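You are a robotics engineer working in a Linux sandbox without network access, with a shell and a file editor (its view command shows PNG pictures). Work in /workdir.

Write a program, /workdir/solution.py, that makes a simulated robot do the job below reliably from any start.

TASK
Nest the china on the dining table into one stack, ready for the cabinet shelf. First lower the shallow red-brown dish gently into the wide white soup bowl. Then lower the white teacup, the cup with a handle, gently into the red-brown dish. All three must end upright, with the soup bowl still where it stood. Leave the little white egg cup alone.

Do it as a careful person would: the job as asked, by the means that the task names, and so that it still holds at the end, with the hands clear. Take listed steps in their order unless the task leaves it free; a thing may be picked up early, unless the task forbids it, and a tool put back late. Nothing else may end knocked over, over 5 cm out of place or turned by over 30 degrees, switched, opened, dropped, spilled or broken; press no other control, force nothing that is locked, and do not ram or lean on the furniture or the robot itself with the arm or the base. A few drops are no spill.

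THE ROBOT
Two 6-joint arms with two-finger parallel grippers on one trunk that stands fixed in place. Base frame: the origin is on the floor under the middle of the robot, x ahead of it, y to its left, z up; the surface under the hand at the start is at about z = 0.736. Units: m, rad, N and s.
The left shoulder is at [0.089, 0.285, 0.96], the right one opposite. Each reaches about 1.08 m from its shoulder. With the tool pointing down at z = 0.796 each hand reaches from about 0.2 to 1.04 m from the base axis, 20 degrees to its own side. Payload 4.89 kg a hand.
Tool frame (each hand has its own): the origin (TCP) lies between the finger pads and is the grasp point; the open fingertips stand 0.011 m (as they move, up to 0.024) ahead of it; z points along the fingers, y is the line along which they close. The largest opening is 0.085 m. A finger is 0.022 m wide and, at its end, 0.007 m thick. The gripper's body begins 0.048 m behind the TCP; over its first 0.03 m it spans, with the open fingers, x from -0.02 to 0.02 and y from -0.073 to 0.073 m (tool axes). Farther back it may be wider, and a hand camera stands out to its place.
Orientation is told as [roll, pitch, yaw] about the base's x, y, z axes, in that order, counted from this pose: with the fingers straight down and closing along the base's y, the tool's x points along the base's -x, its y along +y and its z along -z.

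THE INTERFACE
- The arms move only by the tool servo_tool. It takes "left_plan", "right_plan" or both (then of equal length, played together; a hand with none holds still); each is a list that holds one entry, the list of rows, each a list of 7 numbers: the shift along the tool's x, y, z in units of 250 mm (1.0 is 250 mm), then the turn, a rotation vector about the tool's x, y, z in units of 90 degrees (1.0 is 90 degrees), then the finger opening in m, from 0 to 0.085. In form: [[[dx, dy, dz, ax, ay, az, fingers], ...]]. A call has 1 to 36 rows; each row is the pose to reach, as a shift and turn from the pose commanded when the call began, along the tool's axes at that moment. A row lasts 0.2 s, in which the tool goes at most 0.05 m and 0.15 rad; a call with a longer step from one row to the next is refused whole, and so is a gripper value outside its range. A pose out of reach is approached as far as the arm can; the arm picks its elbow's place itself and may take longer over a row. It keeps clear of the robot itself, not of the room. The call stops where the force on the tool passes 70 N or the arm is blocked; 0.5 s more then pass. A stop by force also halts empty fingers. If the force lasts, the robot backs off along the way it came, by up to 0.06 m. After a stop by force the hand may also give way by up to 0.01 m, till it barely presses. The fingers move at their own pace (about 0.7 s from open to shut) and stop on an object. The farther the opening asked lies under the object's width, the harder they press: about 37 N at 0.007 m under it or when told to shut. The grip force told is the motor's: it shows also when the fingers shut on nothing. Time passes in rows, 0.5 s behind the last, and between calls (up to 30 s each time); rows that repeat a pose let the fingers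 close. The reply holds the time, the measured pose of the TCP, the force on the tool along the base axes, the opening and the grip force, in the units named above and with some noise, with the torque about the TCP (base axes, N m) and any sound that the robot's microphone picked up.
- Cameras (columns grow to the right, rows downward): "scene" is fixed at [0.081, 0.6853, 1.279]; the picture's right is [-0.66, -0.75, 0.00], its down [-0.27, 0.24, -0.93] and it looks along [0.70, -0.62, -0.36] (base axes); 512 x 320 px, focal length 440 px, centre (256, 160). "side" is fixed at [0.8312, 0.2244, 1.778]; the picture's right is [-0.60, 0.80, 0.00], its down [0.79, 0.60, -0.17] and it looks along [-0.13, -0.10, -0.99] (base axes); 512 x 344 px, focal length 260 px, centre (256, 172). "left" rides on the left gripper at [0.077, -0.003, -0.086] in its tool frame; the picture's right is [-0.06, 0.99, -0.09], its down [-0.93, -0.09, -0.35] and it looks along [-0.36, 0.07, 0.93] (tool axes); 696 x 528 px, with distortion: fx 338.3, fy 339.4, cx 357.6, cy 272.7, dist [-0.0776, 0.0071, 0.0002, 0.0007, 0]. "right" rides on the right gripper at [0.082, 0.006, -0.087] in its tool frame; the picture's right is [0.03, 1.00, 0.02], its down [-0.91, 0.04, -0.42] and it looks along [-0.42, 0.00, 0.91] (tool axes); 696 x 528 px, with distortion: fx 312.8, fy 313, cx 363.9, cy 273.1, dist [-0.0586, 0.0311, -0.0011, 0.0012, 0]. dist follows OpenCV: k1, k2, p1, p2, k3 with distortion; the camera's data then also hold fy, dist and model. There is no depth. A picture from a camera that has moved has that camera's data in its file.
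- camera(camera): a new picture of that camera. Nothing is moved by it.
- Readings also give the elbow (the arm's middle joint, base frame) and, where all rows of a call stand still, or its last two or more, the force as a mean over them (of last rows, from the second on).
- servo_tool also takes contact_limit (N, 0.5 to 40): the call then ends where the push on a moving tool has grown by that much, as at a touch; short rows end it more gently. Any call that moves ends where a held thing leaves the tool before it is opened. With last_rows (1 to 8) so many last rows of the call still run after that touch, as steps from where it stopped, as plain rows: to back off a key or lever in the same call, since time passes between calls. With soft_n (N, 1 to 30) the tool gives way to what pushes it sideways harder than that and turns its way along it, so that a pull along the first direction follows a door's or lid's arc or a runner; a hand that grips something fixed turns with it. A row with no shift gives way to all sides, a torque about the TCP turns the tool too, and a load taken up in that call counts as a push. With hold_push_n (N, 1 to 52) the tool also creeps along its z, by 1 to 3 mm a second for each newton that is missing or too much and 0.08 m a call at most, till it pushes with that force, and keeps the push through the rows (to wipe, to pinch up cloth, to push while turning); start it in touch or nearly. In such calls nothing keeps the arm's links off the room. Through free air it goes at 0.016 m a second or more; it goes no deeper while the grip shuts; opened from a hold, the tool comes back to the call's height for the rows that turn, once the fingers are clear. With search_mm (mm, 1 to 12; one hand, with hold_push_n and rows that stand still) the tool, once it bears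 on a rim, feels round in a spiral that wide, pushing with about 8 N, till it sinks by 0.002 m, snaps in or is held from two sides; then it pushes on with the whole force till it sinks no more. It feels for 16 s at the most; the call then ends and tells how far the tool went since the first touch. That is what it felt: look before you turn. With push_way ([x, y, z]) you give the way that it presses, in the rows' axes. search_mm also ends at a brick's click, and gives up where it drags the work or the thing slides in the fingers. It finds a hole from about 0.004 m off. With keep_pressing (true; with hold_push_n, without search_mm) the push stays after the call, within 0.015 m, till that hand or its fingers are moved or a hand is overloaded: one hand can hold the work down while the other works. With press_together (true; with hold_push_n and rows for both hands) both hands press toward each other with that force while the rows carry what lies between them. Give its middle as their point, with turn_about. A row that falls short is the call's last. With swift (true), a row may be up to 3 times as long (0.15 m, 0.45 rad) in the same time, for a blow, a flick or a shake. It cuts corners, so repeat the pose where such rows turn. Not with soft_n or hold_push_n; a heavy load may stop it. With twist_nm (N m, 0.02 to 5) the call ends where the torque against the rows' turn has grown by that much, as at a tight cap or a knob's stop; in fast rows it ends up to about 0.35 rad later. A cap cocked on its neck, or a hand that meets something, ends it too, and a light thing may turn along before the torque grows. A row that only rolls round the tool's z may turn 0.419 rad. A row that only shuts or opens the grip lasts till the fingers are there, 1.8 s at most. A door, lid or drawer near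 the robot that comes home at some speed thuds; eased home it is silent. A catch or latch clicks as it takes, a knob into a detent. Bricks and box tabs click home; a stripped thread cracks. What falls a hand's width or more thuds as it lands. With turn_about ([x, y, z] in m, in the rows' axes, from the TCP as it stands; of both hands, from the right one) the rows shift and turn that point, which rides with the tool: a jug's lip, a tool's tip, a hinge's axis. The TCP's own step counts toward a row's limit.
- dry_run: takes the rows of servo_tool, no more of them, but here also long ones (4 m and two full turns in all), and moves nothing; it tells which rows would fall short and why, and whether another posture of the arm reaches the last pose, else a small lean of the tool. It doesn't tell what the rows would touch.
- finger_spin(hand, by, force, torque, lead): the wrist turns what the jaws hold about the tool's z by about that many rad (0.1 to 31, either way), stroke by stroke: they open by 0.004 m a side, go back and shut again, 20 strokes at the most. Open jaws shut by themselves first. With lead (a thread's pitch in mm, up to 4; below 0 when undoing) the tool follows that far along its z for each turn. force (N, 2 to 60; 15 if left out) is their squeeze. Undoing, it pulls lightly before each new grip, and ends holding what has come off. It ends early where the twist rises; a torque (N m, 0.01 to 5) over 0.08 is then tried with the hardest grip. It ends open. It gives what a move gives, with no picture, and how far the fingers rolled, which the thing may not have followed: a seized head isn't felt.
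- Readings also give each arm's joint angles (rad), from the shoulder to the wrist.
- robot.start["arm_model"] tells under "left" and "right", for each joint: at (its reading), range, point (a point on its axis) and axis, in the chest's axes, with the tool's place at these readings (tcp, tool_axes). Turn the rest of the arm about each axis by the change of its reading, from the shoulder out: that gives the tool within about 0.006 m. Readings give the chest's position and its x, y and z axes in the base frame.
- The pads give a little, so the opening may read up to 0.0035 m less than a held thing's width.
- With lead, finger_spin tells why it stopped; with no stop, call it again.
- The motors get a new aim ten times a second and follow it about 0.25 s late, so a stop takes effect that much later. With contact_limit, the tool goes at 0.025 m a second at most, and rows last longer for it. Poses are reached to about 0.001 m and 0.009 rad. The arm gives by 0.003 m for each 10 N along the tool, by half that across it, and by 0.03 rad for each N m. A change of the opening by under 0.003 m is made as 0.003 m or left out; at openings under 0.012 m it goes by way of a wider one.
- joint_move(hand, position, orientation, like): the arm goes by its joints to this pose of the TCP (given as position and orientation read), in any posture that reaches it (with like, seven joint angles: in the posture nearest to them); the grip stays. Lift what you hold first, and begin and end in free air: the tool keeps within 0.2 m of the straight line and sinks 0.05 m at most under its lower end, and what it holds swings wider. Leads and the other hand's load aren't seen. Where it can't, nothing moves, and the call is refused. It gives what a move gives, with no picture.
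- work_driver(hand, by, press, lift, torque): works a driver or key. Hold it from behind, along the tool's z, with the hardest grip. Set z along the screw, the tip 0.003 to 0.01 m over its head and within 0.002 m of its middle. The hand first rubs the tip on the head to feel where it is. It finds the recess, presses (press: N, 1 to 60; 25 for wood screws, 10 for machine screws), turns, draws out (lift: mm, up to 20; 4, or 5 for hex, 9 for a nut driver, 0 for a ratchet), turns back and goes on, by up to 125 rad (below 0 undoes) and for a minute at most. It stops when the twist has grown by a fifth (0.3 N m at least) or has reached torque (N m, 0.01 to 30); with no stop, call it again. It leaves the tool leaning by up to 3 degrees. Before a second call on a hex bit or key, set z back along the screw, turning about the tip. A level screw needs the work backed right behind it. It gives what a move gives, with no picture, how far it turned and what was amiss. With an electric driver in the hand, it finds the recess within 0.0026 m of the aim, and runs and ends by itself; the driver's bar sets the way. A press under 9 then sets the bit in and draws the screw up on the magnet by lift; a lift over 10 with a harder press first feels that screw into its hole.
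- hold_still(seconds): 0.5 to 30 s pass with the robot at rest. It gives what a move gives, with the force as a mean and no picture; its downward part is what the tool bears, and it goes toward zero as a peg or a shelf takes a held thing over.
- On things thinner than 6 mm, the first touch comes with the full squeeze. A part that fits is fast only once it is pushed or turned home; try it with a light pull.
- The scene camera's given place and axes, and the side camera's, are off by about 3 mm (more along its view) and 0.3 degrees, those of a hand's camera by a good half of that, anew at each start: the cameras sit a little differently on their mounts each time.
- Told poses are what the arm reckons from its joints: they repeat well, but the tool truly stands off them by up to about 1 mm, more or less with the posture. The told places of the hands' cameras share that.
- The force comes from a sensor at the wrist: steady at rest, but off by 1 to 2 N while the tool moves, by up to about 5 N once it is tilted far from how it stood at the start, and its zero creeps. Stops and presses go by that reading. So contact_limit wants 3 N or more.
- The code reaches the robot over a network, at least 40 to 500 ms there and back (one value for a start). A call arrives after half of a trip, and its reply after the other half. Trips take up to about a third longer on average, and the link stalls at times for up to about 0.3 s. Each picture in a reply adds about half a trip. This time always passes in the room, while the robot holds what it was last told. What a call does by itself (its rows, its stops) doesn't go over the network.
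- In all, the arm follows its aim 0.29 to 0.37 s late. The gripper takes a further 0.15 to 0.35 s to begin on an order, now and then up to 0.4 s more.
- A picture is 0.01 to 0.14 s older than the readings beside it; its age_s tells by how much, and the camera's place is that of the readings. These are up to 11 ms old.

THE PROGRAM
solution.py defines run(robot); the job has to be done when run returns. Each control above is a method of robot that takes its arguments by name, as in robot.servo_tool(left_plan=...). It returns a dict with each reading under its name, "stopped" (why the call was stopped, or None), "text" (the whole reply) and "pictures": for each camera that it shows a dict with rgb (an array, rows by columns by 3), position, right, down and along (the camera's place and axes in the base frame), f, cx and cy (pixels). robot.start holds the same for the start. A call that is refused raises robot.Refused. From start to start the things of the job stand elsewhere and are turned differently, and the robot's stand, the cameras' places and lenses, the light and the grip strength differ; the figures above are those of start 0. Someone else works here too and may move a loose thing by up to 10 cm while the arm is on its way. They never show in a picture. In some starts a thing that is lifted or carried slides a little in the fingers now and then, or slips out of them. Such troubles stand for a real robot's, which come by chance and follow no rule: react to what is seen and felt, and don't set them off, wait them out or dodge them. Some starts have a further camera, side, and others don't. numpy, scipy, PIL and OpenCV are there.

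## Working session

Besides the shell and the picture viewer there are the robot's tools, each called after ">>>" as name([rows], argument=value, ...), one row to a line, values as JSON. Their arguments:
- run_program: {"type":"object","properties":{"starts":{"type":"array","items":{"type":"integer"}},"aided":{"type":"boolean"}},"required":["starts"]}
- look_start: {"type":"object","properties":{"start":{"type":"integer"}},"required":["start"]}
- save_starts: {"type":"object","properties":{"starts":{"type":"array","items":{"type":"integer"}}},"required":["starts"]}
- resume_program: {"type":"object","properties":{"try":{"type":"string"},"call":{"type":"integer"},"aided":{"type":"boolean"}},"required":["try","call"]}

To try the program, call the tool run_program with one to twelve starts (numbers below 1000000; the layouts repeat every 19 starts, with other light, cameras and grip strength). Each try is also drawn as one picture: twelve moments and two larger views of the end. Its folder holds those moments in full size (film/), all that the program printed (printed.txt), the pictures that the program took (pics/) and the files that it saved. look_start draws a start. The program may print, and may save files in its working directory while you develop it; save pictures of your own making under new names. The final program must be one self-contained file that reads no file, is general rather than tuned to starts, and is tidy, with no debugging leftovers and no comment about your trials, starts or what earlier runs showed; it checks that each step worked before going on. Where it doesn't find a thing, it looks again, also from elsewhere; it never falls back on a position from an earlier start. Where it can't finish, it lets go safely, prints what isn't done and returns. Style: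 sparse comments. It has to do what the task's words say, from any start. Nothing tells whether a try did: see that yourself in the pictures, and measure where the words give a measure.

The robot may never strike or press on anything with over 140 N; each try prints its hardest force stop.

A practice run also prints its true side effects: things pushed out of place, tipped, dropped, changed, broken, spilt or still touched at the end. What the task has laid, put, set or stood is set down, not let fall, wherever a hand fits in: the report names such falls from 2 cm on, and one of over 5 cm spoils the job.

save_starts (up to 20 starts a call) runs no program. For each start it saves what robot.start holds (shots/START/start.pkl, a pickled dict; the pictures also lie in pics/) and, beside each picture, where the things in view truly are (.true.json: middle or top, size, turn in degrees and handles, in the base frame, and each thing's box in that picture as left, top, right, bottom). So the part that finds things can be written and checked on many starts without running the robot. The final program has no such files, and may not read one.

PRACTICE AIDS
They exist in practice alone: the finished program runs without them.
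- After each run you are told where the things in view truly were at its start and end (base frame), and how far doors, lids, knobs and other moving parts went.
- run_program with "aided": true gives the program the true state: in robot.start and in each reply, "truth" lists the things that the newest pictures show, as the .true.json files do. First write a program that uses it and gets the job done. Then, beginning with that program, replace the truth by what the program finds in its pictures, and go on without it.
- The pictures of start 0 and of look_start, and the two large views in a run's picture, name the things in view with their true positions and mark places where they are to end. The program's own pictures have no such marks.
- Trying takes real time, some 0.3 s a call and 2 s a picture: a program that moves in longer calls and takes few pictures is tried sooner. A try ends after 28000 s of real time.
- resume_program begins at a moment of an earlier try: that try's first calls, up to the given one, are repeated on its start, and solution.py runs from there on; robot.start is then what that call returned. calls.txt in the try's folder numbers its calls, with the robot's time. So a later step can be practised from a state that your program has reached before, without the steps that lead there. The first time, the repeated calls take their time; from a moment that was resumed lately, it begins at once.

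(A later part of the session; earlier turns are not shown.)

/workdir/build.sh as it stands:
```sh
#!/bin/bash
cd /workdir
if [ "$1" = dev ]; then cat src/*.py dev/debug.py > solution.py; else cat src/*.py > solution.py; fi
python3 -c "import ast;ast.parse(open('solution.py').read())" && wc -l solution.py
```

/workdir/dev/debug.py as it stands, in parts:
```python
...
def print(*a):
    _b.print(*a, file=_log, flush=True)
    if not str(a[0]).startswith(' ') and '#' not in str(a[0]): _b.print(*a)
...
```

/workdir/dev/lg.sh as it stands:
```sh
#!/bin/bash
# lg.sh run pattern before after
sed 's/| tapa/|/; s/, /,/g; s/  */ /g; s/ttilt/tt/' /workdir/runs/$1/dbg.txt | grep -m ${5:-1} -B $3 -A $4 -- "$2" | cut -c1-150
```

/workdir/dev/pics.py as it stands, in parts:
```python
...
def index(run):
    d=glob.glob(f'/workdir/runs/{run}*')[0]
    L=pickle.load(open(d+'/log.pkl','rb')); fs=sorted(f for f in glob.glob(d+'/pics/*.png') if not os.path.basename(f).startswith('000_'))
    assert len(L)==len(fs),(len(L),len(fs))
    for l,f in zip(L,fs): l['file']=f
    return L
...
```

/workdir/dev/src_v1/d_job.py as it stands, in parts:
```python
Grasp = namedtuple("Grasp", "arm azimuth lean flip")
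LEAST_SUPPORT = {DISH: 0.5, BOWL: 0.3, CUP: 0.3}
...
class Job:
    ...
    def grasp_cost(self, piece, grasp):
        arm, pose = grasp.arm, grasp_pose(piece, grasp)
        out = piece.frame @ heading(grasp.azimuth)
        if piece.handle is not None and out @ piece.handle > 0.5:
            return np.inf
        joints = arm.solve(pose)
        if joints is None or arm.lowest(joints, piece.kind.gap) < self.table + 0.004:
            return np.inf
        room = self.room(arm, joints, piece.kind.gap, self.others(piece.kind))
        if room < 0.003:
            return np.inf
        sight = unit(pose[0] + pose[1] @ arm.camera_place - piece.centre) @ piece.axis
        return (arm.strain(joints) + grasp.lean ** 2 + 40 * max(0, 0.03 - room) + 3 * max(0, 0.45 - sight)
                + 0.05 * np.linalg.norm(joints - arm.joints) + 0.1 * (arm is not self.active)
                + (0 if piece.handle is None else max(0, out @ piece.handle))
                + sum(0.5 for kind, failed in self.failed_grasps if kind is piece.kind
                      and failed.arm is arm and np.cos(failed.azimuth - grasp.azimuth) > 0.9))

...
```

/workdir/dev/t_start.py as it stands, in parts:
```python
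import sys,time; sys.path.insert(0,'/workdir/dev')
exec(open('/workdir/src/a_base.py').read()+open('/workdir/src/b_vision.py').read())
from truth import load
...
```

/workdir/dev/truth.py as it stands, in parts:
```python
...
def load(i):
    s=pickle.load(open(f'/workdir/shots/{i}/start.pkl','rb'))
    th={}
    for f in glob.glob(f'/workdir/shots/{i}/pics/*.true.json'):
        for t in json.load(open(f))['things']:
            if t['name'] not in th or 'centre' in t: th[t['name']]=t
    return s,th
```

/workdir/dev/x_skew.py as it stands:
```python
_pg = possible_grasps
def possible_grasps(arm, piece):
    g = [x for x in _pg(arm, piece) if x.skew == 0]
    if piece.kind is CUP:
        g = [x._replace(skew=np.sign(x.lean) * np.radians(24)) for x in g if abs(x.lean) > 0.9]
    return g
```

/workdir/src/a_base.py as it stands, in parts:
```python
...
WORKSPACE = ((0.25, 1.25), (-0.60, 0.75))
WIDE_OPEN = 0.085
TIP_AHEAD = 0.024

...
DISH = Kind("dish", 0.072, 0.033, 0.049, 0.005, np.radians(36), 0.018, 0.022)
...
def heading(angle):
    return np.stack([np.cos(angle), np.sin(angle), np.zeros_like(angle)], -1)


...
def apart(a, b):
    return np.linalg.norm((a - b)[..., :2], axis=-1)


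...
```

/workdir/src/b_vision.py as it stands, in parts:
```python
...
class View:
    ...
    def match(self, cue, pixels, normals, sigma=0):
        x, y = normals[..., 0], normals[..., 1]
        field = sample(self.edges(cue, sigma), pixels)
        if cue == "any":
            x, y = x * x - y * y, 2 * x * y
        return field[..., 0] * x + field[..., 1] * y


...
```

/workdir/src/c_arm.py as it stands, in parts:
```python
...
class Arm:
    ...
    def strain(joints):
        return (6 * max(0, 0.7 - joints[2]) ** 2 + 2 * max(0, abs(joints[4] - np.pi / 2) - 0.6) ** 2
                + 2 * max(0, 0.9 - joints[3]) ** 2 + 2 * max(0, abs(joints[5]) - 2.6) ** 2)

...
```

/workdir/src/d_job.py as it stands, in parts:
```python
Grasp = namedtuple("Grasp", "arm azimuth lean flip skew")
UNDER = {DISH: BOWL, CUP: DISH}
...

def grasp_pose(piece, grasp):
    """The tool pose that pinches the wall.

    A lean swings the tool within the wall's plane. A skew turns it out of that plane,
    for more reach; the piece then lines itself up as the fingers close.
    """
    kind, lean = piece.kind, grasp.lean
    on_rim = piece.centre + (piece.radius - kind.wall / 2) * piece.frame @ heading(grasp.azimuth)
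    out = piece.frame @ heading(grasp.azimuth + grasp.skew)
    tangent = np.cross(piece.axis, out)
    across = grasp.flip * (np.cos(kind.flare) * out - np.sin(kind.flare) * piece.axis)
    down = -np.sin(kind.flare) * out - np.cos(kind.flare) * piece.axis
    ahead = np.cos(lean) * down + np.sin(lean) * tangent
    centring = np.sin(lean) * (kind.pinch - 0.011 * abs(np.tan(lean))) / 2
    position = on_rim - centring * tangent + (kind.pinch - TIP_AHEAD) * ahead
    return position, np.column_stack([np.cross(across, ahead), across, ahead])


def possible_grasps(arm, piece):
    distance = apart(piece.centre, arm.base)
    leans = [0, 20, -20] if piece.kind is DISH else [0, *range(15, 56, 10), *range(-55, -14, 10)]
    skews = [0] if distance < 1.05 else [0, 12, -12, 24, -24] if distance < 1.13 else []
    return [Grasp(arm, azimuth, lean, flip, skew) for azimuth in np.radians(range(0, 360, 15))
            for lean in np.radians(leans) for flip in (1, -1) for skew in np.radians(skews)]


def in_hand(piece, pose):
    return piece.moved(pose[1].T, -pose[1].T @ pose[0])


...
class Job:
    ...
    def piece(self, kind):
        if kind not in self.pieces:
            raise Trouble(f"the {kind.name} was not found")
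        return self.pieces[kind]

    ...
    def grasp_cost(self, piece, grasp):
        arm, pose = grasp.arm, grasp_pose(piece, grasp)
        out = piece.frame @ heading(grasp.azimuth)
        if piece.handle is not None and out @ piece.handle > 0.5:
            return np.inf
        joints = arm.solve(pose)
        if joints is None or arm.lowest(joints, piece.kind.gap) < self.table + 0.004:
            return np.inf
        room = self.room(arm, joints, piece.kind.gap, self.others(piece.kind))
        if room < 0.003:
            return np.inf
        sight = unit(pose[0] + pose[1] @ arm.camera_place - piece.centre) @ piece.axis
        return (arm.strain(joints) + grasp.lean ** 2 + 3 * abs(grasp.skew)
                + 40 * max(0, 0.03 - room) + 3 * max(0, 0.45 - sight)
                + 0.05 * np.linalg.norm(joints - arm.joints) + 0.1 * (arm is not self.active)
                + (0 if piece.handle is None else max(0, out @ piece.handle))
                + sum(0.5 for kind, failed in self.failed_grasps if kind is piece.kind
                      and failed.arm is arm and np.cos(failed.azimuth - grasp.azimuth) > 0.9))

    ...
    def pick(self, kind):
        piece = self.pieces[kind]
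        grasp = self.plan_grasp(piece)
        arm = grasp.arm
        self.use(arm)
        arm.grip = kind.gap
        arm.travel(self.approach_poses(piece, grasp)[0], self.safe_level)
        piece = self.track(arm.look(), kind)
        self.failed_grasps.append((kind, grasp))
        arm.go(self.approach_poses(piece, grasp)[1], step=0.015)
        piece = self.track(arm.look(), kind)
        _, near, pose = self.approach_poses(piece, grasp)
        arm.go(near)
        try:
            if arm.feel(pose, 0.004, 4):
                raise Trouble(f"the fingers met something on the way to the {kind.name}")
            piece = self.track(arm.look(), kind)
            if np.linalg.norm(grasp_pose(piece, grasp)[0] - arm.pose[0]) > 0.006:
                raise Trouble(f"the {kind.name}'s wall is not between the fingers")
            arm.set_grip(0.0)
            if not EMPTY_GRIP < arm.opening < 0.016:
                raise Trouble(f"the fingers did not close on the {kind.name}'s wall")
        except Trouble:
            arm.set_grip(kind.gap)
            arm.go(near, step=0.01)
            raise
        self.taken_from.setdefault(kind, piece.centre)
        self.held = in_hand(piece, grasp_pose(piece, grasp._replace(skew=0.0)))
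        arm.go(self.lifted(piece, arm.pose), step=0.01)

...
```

```bash
cd /workdir && grep -E "   grasp|stop|^recover" runs/010_start12/dbg.txt | sed 's/tapa.*teac/teac/; s/soup.*//' | cut -c1-90; dev/lg.sh 010_start12 "stop" 4 0; python3 - <<'EOF'
import sys; sys.path.insert(0,'dev')
import pickle,glob
L=pickle.load(open('runs/010_start12/log.pkl','rb')); fs=sorted(glob.glob('runs/010_start12/pics/*.png')); print(len(L),len(fs),fs[:5]); print([(l['n'],i) for i,l in enumerate(L) if l['phase']==[]])
EOF
```

```text
   grasp left [ 75. -55. -24.] -1
   stop 30 stopped in row 5 (left hand): the force on the tool changed by as much as was a
recover #32 t=187.7 l op 0.0296 | teac [1.008, 0.012, 0.769] t0 
   grasp left [135. -55. -24.] -1
   stop 63 stopped in row 10 (left hand): the force on the tool changed by as much as was 
recover #65 t=254.0 l op 0.03 | teac [1.031, 0.009, 0.769] t0 
   grasp right [150. -55. -24.] -1
   stop 98 stopped in row 7 (right hand): the force on the tool changed by as much as was 
recover #100 t=333.0 r op 0.0296 | teac [1.041, 0.013, 0.769] t0 
   grasp right [150. -55. -24.] -1
   stop 134 stopped in row 7 (right hand): the force on the tool changed by as much as was
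recover #136 t=408.3 r op 0.0304 | teac [1.049, 0.015, 0.769] t0 
   grasp left [120. -55. -24.] -1
   stop 169 stopped in row 6 (left hand): the force on the tool changed by as much as was 
recover #171 t=481.8 l op 0.03 | teac [1.054, 0.014, 0.769] t0 
   grasp left [120. -55. -24.] -1
   stop 205 stopped in row 8 (left hand): the force on the tool changed by as much as was 
recover #207 t=573.6 l op 0.03 | teac [1.069, 0.008, 0.769] t0 
recover #233 t=636.9 l op 0.0851 | teac [1.069, 0.008, 0.769] t0 
recover #257 t=699.3 l op 0.0851 | teac [1.069, 0.008, 0.769] t0 
plan_grasp #24 t=176.5 l op 0.0851 | [0.823,0.064,0.776] t2 teac [1.006,0.015,0.769] t0 soup [0.823,0.063,0.764] t0
 grasp left [ 75. -55. -24.] -1
 fit#26 teac v1 err [-0.1 0.3 1.4] tt 0 tilt 0.0 r 43.3 s 0.78 vis 0.82 d [-0. -0.2 0. ]
 fit#28 teac v1 err [-0. 0.7 1.4] tt 0 tilt 0.0 r 43.0 s 0.72 vis 0.89 d [0.1 0.4 0. ]
 stop 30 stopped in row 5 (left hand): the force on the tool changed by as much as was asked; the commanded pose now li
100 104 ['runs/010_start12/pics/087_left.png', 'runs/010_start12/pics/089_left.png', 'runs/010_start12/pics/090_right.png', 'runs/010_start12/pics/091_scene.png', 'runs/010_start12/pics/096_right.png']
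[(26, 11), (28, 12), (59, 24), (61, 25), (94, 37), (96, 38), (130, 50), (132, 51), (165, 63), (167, 64), (201, 76), (203, 77)]
```

```bash
cd /workdir && python3 - <<'EOF'
s=open('src/d_job.py').read()
def rep(a,b):
    global s
    assert s.count(a)==1,(a,s.count(a))
    s=s.replace(a,b)
def sub(start,end,new):
    global s
    i=s.index(start); j=s.index(end,i) if end else len(s)
    s=s[:i]+new+s[j:]
rep('"arm azimuth lean flip skew")','"arm azimuth lean flip")')
sub('def grasp_pose','def in_hand','''def grasp_pose(piece, grasp):
    """The tool pose that pinches the wall; a lean swings the tool within the wall's plane."""
    kind, lean = piece.kind, grasp.lean
    out = piece.frame @ heading(grasp.azimuth)
    tangent = np.cross(piece.axis, out)
    across = grasp.flip * (np.cos(kind.flare) * out - np.sin(kind.flare) * piece.axis)
    down = -np.sin(kind.flare) * out - np.cos(kind.flare) * piece.axis
    ahead = np.cos(lean) * down + np.sin(lean) * tangent
    centring = np.sin(lean) * (kind.pinch - 0.011 * abs(np.tan(lean))) / 2
    position = (piece.centre + (piece.radius - kind.wall / 2) * out - centring * tangent
                + (kind.pinch - TIP_AHEAD) * ahead)
    return position, np.column_stack([np.cross(across, ahead), across, ahead])


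def possible_grasps(arm, piece):
    distance = apart(piece.centre, arm.base)
    if distance > REACH:
        return []
    leans = [0, 20, -20] if piece.kind is DISH else [0, *range(15, 56, 10), *range(-55, -14, 10)]
    azimuths = range(0, 360, 15 if distance < REACH - 0.06 else 5)
    return [Grasp(arm, azimuth, lean, flip) for azimuth in np.radians(azimuths)
            for lean in np.radians(leans) for flip in (1, -1)]


''')
rep('''        return (arm.strain(joints) + grasp.lean ** 2 + 3 * abs(grasp.skew)
                + 40 * max(0, 0.03 - room) + 3 * max(0, 0.45 - sight)
''','''        return (arm.strain(joints) + grasp.lean ** 2 + 40 * max(0, 0.03 - room) + 3 * max(0, 0.45 - sight)
''')
rep("grasp_pose(piece, grasp._replace(skew=0.0))","grasp_pose(piece, grasp)")
open('src/d_job.py','w').write(s)
s=open('src/c_arm.py').read(); rep("> 1.12:","> REACH:"); open('src/c_arm.py','w').write(s)
s=open('src/a_base.py').read(); rep("WIDE_OPEN = 0.085\n","REACH = 1.12\nWIDE_OPEN = 0.085\n"); open('src/a_base.py','w').write(s)
EOF
rm dev/x_skew.py; ./build.sh dev
```

```text
1158 solution.py
```

>>> run_program(starts=[19,20,22,23,24,25,26,27,28,29,31,37], aided=true)

```text
start 19: the program crashed; ended at 50 s after 24 calls; force stops 0; side effects: none; picture: runs/011_start19/film.png
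truly, at the start (base frame, m): tapas dish middle [0.667, -0.042, 0.753], turned 40.0 degrees; soup bowl top [0.794, 0.139, 0.741], turned 55.0 degrees; teacup middle [0.998, 0.38, 0.767], turned -40.0 degrees; terracotta dish top [0.667, -0.042, 0.741], turned 40.0 degrees; soup bowl middle [0.794, 0.139, 0.762], turned 55.0 degrees
truly, at the end (base frame, m): tapas dish middle [0.667, -0.042, 0.753], turned 40.0 degrees; soup bowl top [0.794, 0.139, 0.741], turned 55.0 degrees; teacup middle [0.998, 0.38, 0.767], turned -40.0 degrees; terracotta dish top [0.667, -0.042, 0.741], turned 40.0 degrees; soup bowl middle [0.794, 0.139, 0.762], turned 55.0 degrees; egg cup middle [0.974, -0.021, 0.759], turned 34.0 degrees
END 49.6 tapa [0.667, -0.042, 0.753] t0 teac [0.998, 0.38, 0.767] t0 soup [0.794, 0.139, 0.762] t0
Traceback (most recent call last):
  File "solution.py", line 1155, in run
    _run(_Rob(robot))
    ~~~~^^^^^^^^^^^^^
  File "solution.py", line 1069, in run
    if attempt(job.work):
       ~~~~~~~^^^^^^^^^^
  File "solution.py", line 1059, in attempt
    step(*arguments)
    ~~~~^^^^^^^^^^^^
  File "solution.py", line 1032, in work
    self.pick(DISH)
    ~~~~~~~~~^^^^^^
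  File "solution.py", line 857, in pick
    grasp = self.plan_grasp(piece)
  File "solution.py", line 1138, in g
    if name == 'plan_grasp': print('   grasp', r.arm.side, np.degrees([r.azimuth, r.lean, r.skew]), r.flip)
                                                                                          ^^^^^^
AttributeError: 'Grasp' object has no attribute 'skew'

start 20: the program crashed; ended at 59 s after 25 calls; force stops 0; side effects: none; picture: runs/011_start20/film.png
truly, at the start (base frame, m): tapas dish middle [0.492, -0.118, 0.762], turned 138.0 degrees; soup bowl top [0.823, 0.085, 0.75], turned 54.0 degrees; teacup middle [1.038, 0.13, 0.776], turned 57.0 degrees; terracotta dish top [0.492, -0.118, 0.75], turned 138.0 degrees; soup bowl middle [0.823, 0.085, 0.771], turned 54.0 degrees; egg cup middle [0.979, -0.105, 0.766], turned 34.0 degrees
truly, at the end (base frame, m): tapas dish middle [0.492, -0.118, 0.762], turned 138.0 degrees; soup bowl top [0.823, 0.085, 0.75], turned 54.0 degrees; teacup middle [1.038, 0.13, 0.776], turned 57.0 degrees; terracotta dish top [0.492, -0.118, 0.75], turned 138.0 degrees; soup bowl middle [0.823, 0.085, 0.771], turned 54.0 degrees
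END 58.6 tapa [0.492, -0.118, 0.762] t0 teac [1.038, 0.13, 0.776] t0 soup [0.823, 0.085, 0.771] t0
Traceback (most recent call last):
  File "solution.py", line 1155, in run
    _run(_Rob(robot))
    ~~~~^^^^^^^^^^^^^
  File "solution.py", line 1069, in run
    if attempt(job.work):
       ~~~~~~~^^^^^^^^^^
  File "solution.py", line 1059, in attempt
    step(*arguments)
    ~~~~^^^^^^^^^^^^
  File "solution.py", line 1032, in work
    self.pick(DISH)
    ~~~~~~~~~^^^^^^
  File "solution.py", line 857, in pick
    grasp = self.plan_grasp(piece)
  File "solution.py", line 1138, in g
    if name == 'plan_grasp': print('   grasp', r.arm.side, np.degrees([r.azimuth, r.lean, r.skew]), r.flip)
                                                                                          ^^^^^^
AttributeError: 'Grasp' object has no attribute 'skew'

start 22: the program crashed; ended at 63 s after 25 calls; force stops 0; side effects: none; picture: runs/011_start22/film.png
truly, at the start (base frame, m): tapas dish middle [0.406, -0.142, 0.752], turned 19.0 degrees; soup bowl top [0.766, 0.079, 0.74], turned 44.0 degrees; teacup middle [1.039, 0.34, 0.766], turned 62.0 degrees; terracotta dish top [0.406, -0.142, 0.74], turned 19.0 degrees; soup bowl middle [0.766, 0.079, 0.761], turned 44.0 degrees; egg cup middle [0.936, -0.11, 0.759], turned 95.0 degrees
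truly, at the end (base frame, m): tapas dish middle [0.406, -0.142, 0.752], turned 19.0 degrees; soup bowl top [0.766, 0.079, 0.74], turned 44.0 degrees; teacup middle [1.039, 0.34, 0.766], turned 62.0 degrees; terracotta dish top [0.406, -0.142, 0.74], turned 19.0 degrees; soup bowl middle [0.766, 0.079, 0.761], turned 44.0 degrees
END 61.7 tapa [0.406, -0.142, 0.752] t0 teac [1.039, 0.34, 0.766] t0 soup [0.766, 0.079, 0.761] t0
Traceback (most recent call last):
  File "solution.py", line 1155, in run
    _run(_Rob(robot))
    ~~~~^^^^^^^^^^^^^
  File "solution.py", line 1069, in run
    if attempt(job.work):
       ~~~~~~~^^^^^^^^^^
  File "solution.py", line 1059, in attempt
    step(*arguments)
    ~~~~^^^^^^^^^^^^
  File "solution.py", line 1032, in work
    self.pick(DISH)
    ~~~~~~~~~^^^^^^
  File "solution.py", line 857, in pick
    grasp = self.plan_grasp(piece)
  File "solution.py", line 1138, in g
    if name == 'plan_grasp': print('   grasp', r.arm.side, np.degrees([r.azimuth, r.lean, r.skew]), r.flip)
                                                                                          ^^^^^^
AttributeError: 'Grasp' object has no attribute 'skew'

start 23: the program crashed; ended at 53 s after 25 calls; force stops 0; side effects: none; picture: runs/011_start23/film.png
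truly, at the start (base frame, m): tapas dish middle [0.515, -0.123, 0.758], turned -27.0 degrees; soup bowl top [0.796, 0.138, 0.746], turned 67.0 degrees; teacup middle [1.002, 0.224, 0.772], turned 47.0 degrees; terracotta dish top [0.515, -0.123, 0.746], turned -27.0 degrees; soup bowl middle [0.796, 0.138, 0.767], turned 67.0 degrees
truly, at the end (base frame, m): tapas dish middle [0.515, -0.123, 0.758], turned -27.0 degrees; soup bowl top [0.796, 0.138, 0.746], turned 67.0 degrees; teacup middle [1.002, 0.224, 0.772], turned 47.0 degrees; terracotta dish top [0.515, -0.123, 0.746], turned -27.0 degrees; soup bowl middle [0.796, 0.138, 0.767], turned 67.0 degrees
END 53.3 tapa [0.515, -0.123, 0.758] t0 teac [1.002, 0.224, 0.772] t0 soup [0.796, 0.138, 0.767] t0
Traceback (most recent call last):
  File "solution.py", line 1155, in run
    _run(_Rob(robot))
    ~~~~^^^^^^^^^^^^^
  File "solution.py", line 1069, in run
    if attempt(job.work):
       ~~~~~~~^^^^^^^^^^
  File "solution.py", line 1059, in attempt
    step(*arguments)
    ~~~~^^^^^^^^^^^^
  File "solution.py", line 1032, in work
    self.pick(DISH)
    ~~~~~~~~~^^^^^^
  File "solution.py", line 857, in pick
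    grasp = self.plan_grasp(piece)
  File "solution.py", line 1138, in g
    if name == 'plan_grasp': print('   grasp', r.arm.side, np.degrees([r.azimuth, r.lean, r.skew]), r.flip)
                                                                                          ^^^^^^
AttributeError: 'Grasp' object has no attribute 'skew'

start 24: the program crashed; ended at 56 s after 25 calls; force stops 0; side effects: none; picture: runs/011_start24/film.png
truly, at the start (base frame, m): tapas dish middle [0.67, -0.118, 0.753], turned 57.0 degrees; soup bowl top [0.842, 0.049, 0.741], turned 27.0 degrees; teacup middle [1.001, -0.029, 0.767], turned 131.0 degrees; terracotta dish top [0.67, -0.118, 0.741], turned 57.0 degrees; soup bowl middle [0.842, 0.049, 0.762], turned 27.0 degrees
truly, at the end (base frame, m): tapas dish middle [0.67, -0.118, 0.753], turned 57.0 degrees; soup bowl top [0.842, 0.049, 0.741], turned 27.0 degrees; teacup middle [1.001, -0.029, 0.767], turned 131.0 degrees; terracotta dish top [0.67, -0.118, 0.741], turned 57.0 degrees; soup bowl middle [0.842, 0.049, 0.762], turned 27.0 degrees; egg cup middle [0.995, -0.144, 0.76], turned -12.0 degrees
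END 55.7 tapa [0.67, -0.118, 0.753] t0 teac [1.001, -0.029, 0.767] t0 soup [0.842, 0.049, 0.762] t0
Traceback (most recent call last):
  File "solution.py", line 1155, in run
    _run(_Rob(robot))
    ~~~~^^^^^^^^^^^^^
  File "solution.py", line 1069, in run
    if attempt(job.work):
       ~~~~~~~^^^^^^^^^^
  File "solution.py", line 1059, in attempt
    step(*arguments)
    ~~~~^^^^^^^^^^^^
  File "solution.py", line 1032, in work
    self.pick(DISH)
    ~~~~~~~~~^^^^^^
  File "solution.py", line 857, in pick
    grasp = self.plan_grasp(piece)
  File "solution.py", line 1138, in g
    if name == 'plan_grasp': print('   grasp', r.arm.side, np.degrees([r.azimuth, r.lean, r.skew]), r.flip)
                                                                                          ^^^^^^
AttributeError: 'Grasp' object has no attribute 'skew'

start 25: the program crashed; ended at 49 s after 24 calls; force stops 0; side effects: none; picture: runs/011_start25/film.png
truly, at the start (base frame, m): tapas dish middle [0.624, 0.04, 0.752], turned 18.0 degrees; soup bowl top [0.847, 0.075, 0.74], turned 20.0 degrees; teacup middle [0.956, -0.089, 0.766], turned 89.0 degrees; terracotta dish top [0.624, 0.04, 0.74], turned 18.0 degrees
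truly, at the end (base frame, m): tapas dish middle [0.624, 0.04, 0.752], turned 18.0 degrees; soup bowl top [0.847, 0.075, 0.74], turned 20.0 degrees; teacup middle [0.956, -0.089, 0.766], turned 89.0 degrees; terracotta dish top [0.624, 0.04, 0.74], turned 18.0 degrees; soup bowl middle [0.847, 0.075, 0.761], turned 20.0 degrees; egg cup middle [0.881, -0.155, 0.757], turned -32.0 degrees
END 48.4 tapa [0.624, 0.04, 0.752] t0 teac [0.956, -0.089, 0.766] t0 soup [0.847, 0.075, 0.761] t0
Traceback (most recent call last):
  File "solution.py", line 1155, in run
    _run(_Rob(robot))
    ~~~~^^^^^^^^^^^^^
  File "solution.py", line 1069, in run
    if attempt(job.work):
       ~~~~~~~^^^^^^^^^^
  File "solution.py", line 1059, in attempt
    step(*arguments)
    ~~~~^^^^^^^^^^^^
  File "solution.py", line 1032, in work
    self.pick(DISH)
    ~~~~~~~~~^^^^^^
  File "solution.py", line 857, in pick
    grasp = self.plan_grasp(piece)
  File "solution.py", line 1138, in g
    if name == 'plan_grasp': print('   grasp', r.arm.side, np.degrees([r.azimuth, r.lean, r.skew]), r.flip)
                                                                                          ^^^^^^
AttributeError: 'Grasp' object has no attribute 'skew'

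start 26: the program crashed; ended at 57 s after 25 calls; force stops 0; side effects: none; picture: runs/011_start26/film.png
truly, at the start (base frame, m): tapas dish middle [0.483, -0.155, 0.76], turned 33.0 degrees; soup bowl top [0.795, 0.104, 0.748], turned 50.0 degrees; teacup middle [1.029, 0.186, 0.774], turned 58.0 degrees; terracotta dish top [0.483, -0.155, 0.748], turned 33.0 degrees
truly, at the end (base frame, m): tapas dish middle [0.483, -0.155, 0.76], turned 33.0 degrees; soup bowl top [0.795, 0.104, 0.748], turned 50.0 degrees; teacup middle [1.029, 0.186, 0.774], turned 58.0 degrees; terracotta dish top [0.483, -0.155, 0.748], turned 33.0 degrees; soup bowl middle [0.795, 0.104, 0.769], turned 50.0 degrees
END 56.7 tapa [0.483, -0.155, 0.76] t0 teac [1.029, 0.186, 0.774] t0 soup [0.795, 0.104, 0.769] t0
Traceback (most recent call last):
  File "solution.py", line 1155, in run
    _run(_Rob(robot))
    ~~~~^^^^^^^^^^^^^
  File "solution.py", line 1069, in run
    if attempt(job.work):
       ~~~~~~~^^^^^^^^^^
  File "solution.py", line 1059, in attempt
    step(*arguments)
    ~~~~^^^^^^^^^^^^
  File "solution.py", line 1032, in work
    self.pick(DISH)
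    ~~~~~~~~~^^^^^^
  File "solution.py", line 857, in pick
    grasp = self.plan_grasp(piece)
  File "solution.py", line 1138, in g
    if name == 'plan_grasp': print('   grasp', r.arm.side, np.degrees([r.azimuth, r.lean, r.skew]), r.flip)
                                                                                          ^^^^^^
AttributeError: 'Grasp' object has no attribute 'skew'

start 27: the program crashed; ended at 59 s after 25 calls; force stops 0; side effects: none; picture: runs/011_start27/film.png
truly, at the start (base frame, m): tapas dish middle [0.426, -0.133, 0.752], turned 42.0 degrees; soup bowl top [0.778, 0.076, 0.74], turned 35.0 degrees; teacup middle [0.998, 0.136, 0.766], turned 36.0 degrees; terracotta dish top [0.426, -0.133, 0.74], turned 42.0 degrees; soup bowl middle [0.778, 0.076, 0.761], turned 35.0 degrees
truly, at the end (base frame, m): tapas dish middle [0.426, -0.133, 0.752], turned 42.0 degrees; soup bowl top [0.778, 0.076, 0.74], turned 35.0 degrees; teacup middle [0.998, 0.136, 0.766], turned 36.0 degrees; terracotta dish top [0.426, -0.133, 0.74], turned 42.0 degrees; soup bowl middle [0.778, 0.076, 0.761], turned 35.0 degrees
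END 58.1 tapa [0.426, -0.133, 0.752] t0 teac [0.998, 0.136, 0.766] t0 soup [0.778, 0.076, 0.761] t0
Traceback (most recent call last):
  File "solution.py", line 1155, in run
    _run(_Rob(robot))
    ~~~~^^^^^^^^^^^^^
  File "solution.py", line 1069, in run
    if attempt(job.work):
       ~~~~~~~^^^^^^^^^^
  File "solution.py", line 1059, in attempt
    step(*arguments)
    ~~~~^^^^^^^^^^^^
  File "solution.py", line 1032, in work
    self.pick(DISH)
    ~~~~~~~~~^^^^^^
  File "solution.py", line 857, in pick
    grasp = self.plan_grasp(piece)
  File "solution.py", line 1138, in g
    if name == 'plan_grasp': print('   grasp', r.arm.side, np.degrees([r.azimuth, r.lean, r.skew]), r.flip)
                                                                                          ^^^^^^
AttributeError: 'Grasp' object has no attribute 'skew'

start 28: the program crashed; ended at 56 s after 24 calls; force stops 0; side effects: none; picture: runs/011_start28/film.png
truly, at the start (base frame, m): tapas dish middle [0.6, -0.013, 0.756], turned 65.0 degrees; soup bowl top [0.757, 0.157, 0.743], turned 60.0 degrees; teacup middle [0.955, 0.42, 0.77], turned 51.0 degrees; terracotta dish top [0.6, -0.013, 0.743], turned 65.0 degrees; soup bowl middle [0.757, 0.157, 0.764], turned 60.0 degrees
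truly, at the end (base frame, m): tapas dish middle [0.6, -0.013, 0.756], turned 65.0 degrees; soup bowl top [0.757, 0.157, 0.743], turned 60.0 degrees; teacup middle [0.955, 0.42, 0.77], turned 51.0 degrees; terracotta dish top [0.6, -0.013, 0.743], turned 65.0 degrees; soup bowl middle [0.757, 0.157, 0.764], turned 60.0 degrees; egg cup middle [0.932, 0.02, 0.76], turned 83.0 degrees
END 55.1 tapa [0.6, -0.013, 0.756] t0 teac [0.955, 0.42, 0.77] t0 soup [0.757, 0.157, 0.764] t0
Traceback (most recent call last):
  File "solution.py", line 1155, in run
    _run(_Rob(robot))
    ~~~~^^^^^^^^^^^^^
  File "solution.py", line 1069, in run
    if attempt(job.work):
       ~~~~~~~^^^^^^^^^^
  File "solution.py", line 1059, in attempt
    step(*arguments)
    ~~~~^^^^^^^^^^^^
  File "solution.py", line 1032, in work
    self.pick(DISH)
    ~~~~~~~~~^^^^^^
  File "solution.py", line 857, in pick
    grasp = self.plan_grasp(piece)
  File "solution.py", line 1138, in g
    if name == 'plan_grasp': print('   grasp', r.arm.side, np.degrees([r.azimuth, r.lean, r.skew]), r.flip)
                                                                                          ^^^^^^
AttributeError: 'Grasp' object has no attribute 'skew'

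start 29: the program crashed; ended at 54 s after 25 calls; force stops 0; side effects: none; picture: runs/011_start29/film.png
truly, at the start (base frame, m): tapas dish middle [0.48, -0.155, 0.759], turned 18.0 degrees; soup bowl top [0.842, 0.06, 0.747], turned 24.0 degrees; teacup middle [1.029, -0.013, 0.773], turned -62.0 degrees; terracotta dish top [0.48, -0.155, 0.747], turned 18.0 degrees; soup bowl middle [0.842, 0.06, 0.768], turned 24.0 degrees
truly, at the end (base frame, m): tapas dish middle [0.48, -0.155, 0.759], turned 18.0 degrees; soup bowl top [0.842, 0.06, 0.747], turned 24.0 degrees; teacup middle [1.029, -0.013, 0.773], turned -62.0 degrees; terracotta dish top [0.48, -0.155, 0.747], turned 18.0 degrees; soup bowl middle [0.842, 0.06, 0.768], turned 24.0 degrees
END 54.4 tapa [0.48, -0.155, 0.759] t0 teac [1.029, -0.013, 0.773] t0 soup [0.842, 0.06, 0.768] t0
Traceback (most recent call last):
  File "solution.py", line 1155, in run
    _run(_Rob(robot))
    ~~~~^^^^^^^^^^^^^
  File "solution.py", line 1069, in run
    if attempt(job.work):
       ~~~~~~~^^^^^^^^^^
  File "solution.py", line 1059, in attempt
    step(*arguments)
    ~~~~^^^^^^^^^^^^
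  File "solution.py", line 1032, in work
    self.pick(DISH)
    ~~~~~~~~~^^^^^^
  File "solution.py", line 857, in pick
    grasp = self.plan_grasp(piece)
  File "solution.py", line 1138, in g
    if name == 'plan_grasp': print('   grasp', r.arm.side, np.degrees([r.azimuth, r.lean, r.skew]), r.flip)
                                                                                          ^^^^^^
AttributeError: 'Grasp' object has no attribute 'skew'

start 31: the program crashed; ended at 58 s after 25 calls; force stops 0; side effects: none; picture: runs/011_start31/film.png
truly, at the start (base frame, m): tapas dish middle [0.669, -0.094, 0.755], turned 32.0 degrees; soup bowl top [0.82, 0.067, 0.743], turned 41.0 degrees; teacup middle [1.006, 0.015, 0.769], turned -127.0 degrees; terracotta dish top [0.669, -0.094, 0.743], turned 32.0 degrees; soup bowl middle [0.82, 0.067, 0.764], turned 41.0 degrees
truly, at the end (base frame, m): tapas dish middle [0.669, -0.094, 0.755], turned 32.0 degrees; soup bowl top [0.82, 0.067, 0.743], turned 41.0 degrees; teacup middle [1.006, 0.015, 0.769], turned -127.0 degrees; terracotta dish top [0.669, -0.094, 0.743], turned 32.0 degrees; soup bowl middle [0.82, 0.067, 0.764], turned 41.0 degrees; egg cup middle [0.983, -0.115, 0.759], turned 73.0 degrees
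END 57.2 tapa [0.669, -0.094, 0.755] t0 teac [1.006, 0.015, 0.769] t0 soup [0.82, 0.067, 0.764] t0
Traceback (most recent call last):
  File "solution.py", line 1155, in run
    _run(_Rob(robot))
    ~~~~^^^^^^^^^^^^^
  File "solution.py", line 1069, in run
    if attempt(job.work):
       ~~~~~~~^^^^^^^^^^
  File "solution.py", line 1059, in attempt
    step(*arguments)
    ~~~~^^^^^^^^^^^^
  File "solution.py", line 1032, in work
    self.pick(DISH)
    ~~~~~~~~~^^^^^^
  File "solution.py", line 857, in pick
    grasp = self.plan_grasp(piece)
  File "solution.py", line 1138, in g
    if name == 'plan_grasp': print('   grasp', r.arm.side, np.degrees([r.azimuth, r.lean, r.skew]), r.flip)
                                                                                          ^^^^^^
AttributeError: 'Grasp' object has no attribute 'skew'

start 37: the program crashed; ended at 54 s after 25 calls; force stops 0; side effects: none; picture: runs/011_start37/film.png
truly, at the start (base frame, m): tapas dish middle [0.456, -0.155, 0.753], turned -97.0 degrees; soup bowl top [0.824, 0.028, 0.741], turned 54.0 degrees; teacup middle [1.024, 0.085, 0.767], turned 44.0 degrees; terracotta dish top [0.456, -0.155, 0.741], turned -97.0 degrees; soup bowl middle [0.824, 0.028, 0.762], turned 54.0 degrees
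truly, at the end (base frame, m): tapas dish middle [0.456, -0.155, 0.753], turned -97.0 degrees; soup bowl top [0.824, 0.028, 0.741], turned 54.0 degrees; teacup middle [1.024, 0.085, 0.767], turned 44.0 degrees; terracotta dish top [0.456, -0.155, 0.741], turned -97.0 degrees; soup bowl middle [0.824, 0.028, 0.762], turned 54.0 degrees
END 53.6 tapa [0.456, -0.155, 0.753] t0 teac [1.024, 0.085, 0.767] t0 soup [0.824, 0.028, 0.762] t0
Traceback (most recent call last):
  File "solution.py", line 1155, in run
    _run(_Rob(robot))
    ~~~~^^^^^^^^^^^^^
  File "solution.py", line 1069, in run
    if attempt(job.work):
       ~~~~~~~^^^^^^^^^^
  File "solution.py", line 1059, in attempt
    step(*arguments)
    ~~~~^^^^^^^^^^^^
  File "solution.py", line 1032, in work
    self.pick(DISH)
    ~~~~~~~~~^^^^^^
  File "solution.py", line 857, in pick
    grasp = self.plan_grasp(piece)
  File "solution.py", line 1138, in g
    if name == 'plan_grasp': print('   grasp', r.arm.side, np.degrees([r.azimuth, r.lean, r.skew]), r.flip)
                                                                                          ^^^^^^
AttributeError: 'Grasp' object has no attribute 'skew'
```

```bash
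cd /workdir && sed -i 's/, r.skew\]/]/' dev/debug.py && ./build.sh dev; python3 - <<'EOF'
import glob,re
for r in sorted(glob.glob('/workdir/runs/011*')):
    best={}
    for l in open(r+'/dbg.txt'):
        m=re.match(r'\s+fit#\d+ (\w+) +v(\d) err \[(.*?)\].* tilt (\S+) r (\S+) s (\S+)',l)
        if m:
            k=m[1]+('C' if m[2]=='3' else ''); 
            if m[2]=='3' or float(m[6])>best.get(k,(0,))[0]: best[k]=(float(m[6]),','.join('%.0f'%float(x) for x in m[3].split()),m[5])
    print(r[-2:],' '.join(f'{k} {v[0]} [{v[1]}] {v[2]}' for k,v in best.items()))
EOF
```

```text
1158 solution.py
19 dish 0.9 [1,0,-7] 70.8 teac 0.38 [4,3,-6] 43.3 soup 0.52 [0,-0,-5] 81.6 soupC 0.66 [-0,1,-0] 80.7 dishC 0.96 [-0,1,-2] 71.7
20 dish 0.8 [-0,0,2] 70.5 teac 0.53 [0,0,1] 42.1 soup 0.6 [-0,-1,-2] 81.3 egg 0.42 [2,-1,1] 20.8 soupC 0.62 [-0,-1,-1] 81.4 dishC 0.93 [-0,-0,-2] 71.1
22 dish 0.79 [-1,-1,-1] 70.5 teac 0.47 [-4,-0,3] 42.1 soup 0.53 [-1,-2,-3] 82.1 egg 0.43 [-2,-2,2] 22.2 soupC 0.55 [-2,1,-3] 82.0 dishC 0.94 [1,-1,-2] 70.9
23 dish 0.8 [-1,2,-3] 70.7 teac 0.51 [-3,-0,2] 41.0 soup 0.6 [-3,1,1] 80.7 soupC 0.74 [-1,1,1] 80.6 dishC 0.88 [-2,1,-1] 71.9
24 dish 0.85 [0,1,2] 70.8 teac 0.44 [-1,1,2] 42.2 soup 0.53 [-1,0,0] 81.4 soupC 0.6 [-1,0,0] 80.7 dishC 0.89 [0,-0,-1] 72.6
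25 dish 0.83 [1,-0,-2] 70.9 teac 0.53 [-0,-1,1] 41.7 soup 0.52 [-1,0,-1] 81.5 egg 0.43 [-1,-3,-1] 19.1 soupC 0.63 [-0,-0,-0] 80.7 dishC 0.96 [0,-1,-1] 70.5
26 dish 0.8 [-0,-0,-2] 70.8 teac 0.51 [-1,-2,-0] 42.0 soup 0.61 [-1,-2,-3] 81.5 soupC 0.6 [-1,0,-1] 80.1 dishC 0.86 [0,-1,-1] 71.2
27 dish 0.78 [-2,0,-0] 70.5 teac 0.43 [-1,-2,-0] 42.8 soup 0.47 [0,-2,-2] 81.0 egg 0.37 [-4,-2,-0] 21.3 soupC 0.5 [-0,-1,0] 80.5 dishC 0.9 [-5,-0,1] 70.9
28 dish 0.83 [-1,-2,-5] 70.9 teac 0.48 [0,-1,-2] 42.5 soup 0.43 [2,-2,-3] 80.9 soupC 0.59 [-3,2,-0] 81.1 dishC 0.9 [-0,3,-2] 71.6
29 dish 0.87 [1,2,1] 70.8 teac 0.53 [1,2,4] 41.8 soup 0.59 [-0,1,1] 81.2 egg 0.43 [0,-2,1] 21.0 soupC 0.63 [-1,-0,-1] 80.9 dishC 0.9 [1,2,-2] 72.1
31 dish 0.85 [1,1,-2] 70.8 teac 0.59 [3,0,0] 41.7 soup 0.56 [2,0,-3] 81.0 soupC 0.63 [0,-0,-1] 81.3 dishC 0.94 [-1,2,-2] 71.5
37 dish 0.88 [-1,1,-0] 70.8 teac 0.49 [0,-1,1] 41.7 soup 0.52 [-1,0,-2] 81.9 egg 0.43 [-2,-4,-2] 18.9 soupC 0.61 [-1,-2,-1] 81.6 dishC 0.94 [-1,-0,-1] 71.4
```

>>> run_program(starts=[24], aided=true)

```text
start 24: the program ran to its end; ended at 220 s after 119 calls; force stops 0; side effects: none; picture: runs/012_start24/film.png
truly, at the start (base frame, m): tapas dish middle [0.67, -0.118, 0.753], turned 57.0 degrees; soup bowl top [0.842, 0.049, 0.741], turned 27.0 degrees; teacup middle [1.001, -0.029, 0.767], turned 131.0 degrees; terracotta dish top [0.67, -0.118, 0.741], turned 57.0 degrees; soup bowl middle [0.842, 0.049, 0.762], turned 27.0 degrees
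truly, at the end (base frame, m): tapas dish middle [0.843, 0.047, 0.774], turned 40.0 degrees; soup bowl top [0.843, 0.047, 0.741], turned 26.0 degrees; teacup middle [0.835, 0.055, 0.793], turned 120.0 degrees; terracotta dish top [0.843, 0.047, 0.762], turned 40.0 degrees
Done: the dish stands in the soup bowl and the teacup in the dish.
END 219.9 tapa [0.843, 0.047, 0.774] t1 teac [0.835, 0.055, 0.793] t1 soup [0.843, 0.047, 0.762] t0
```

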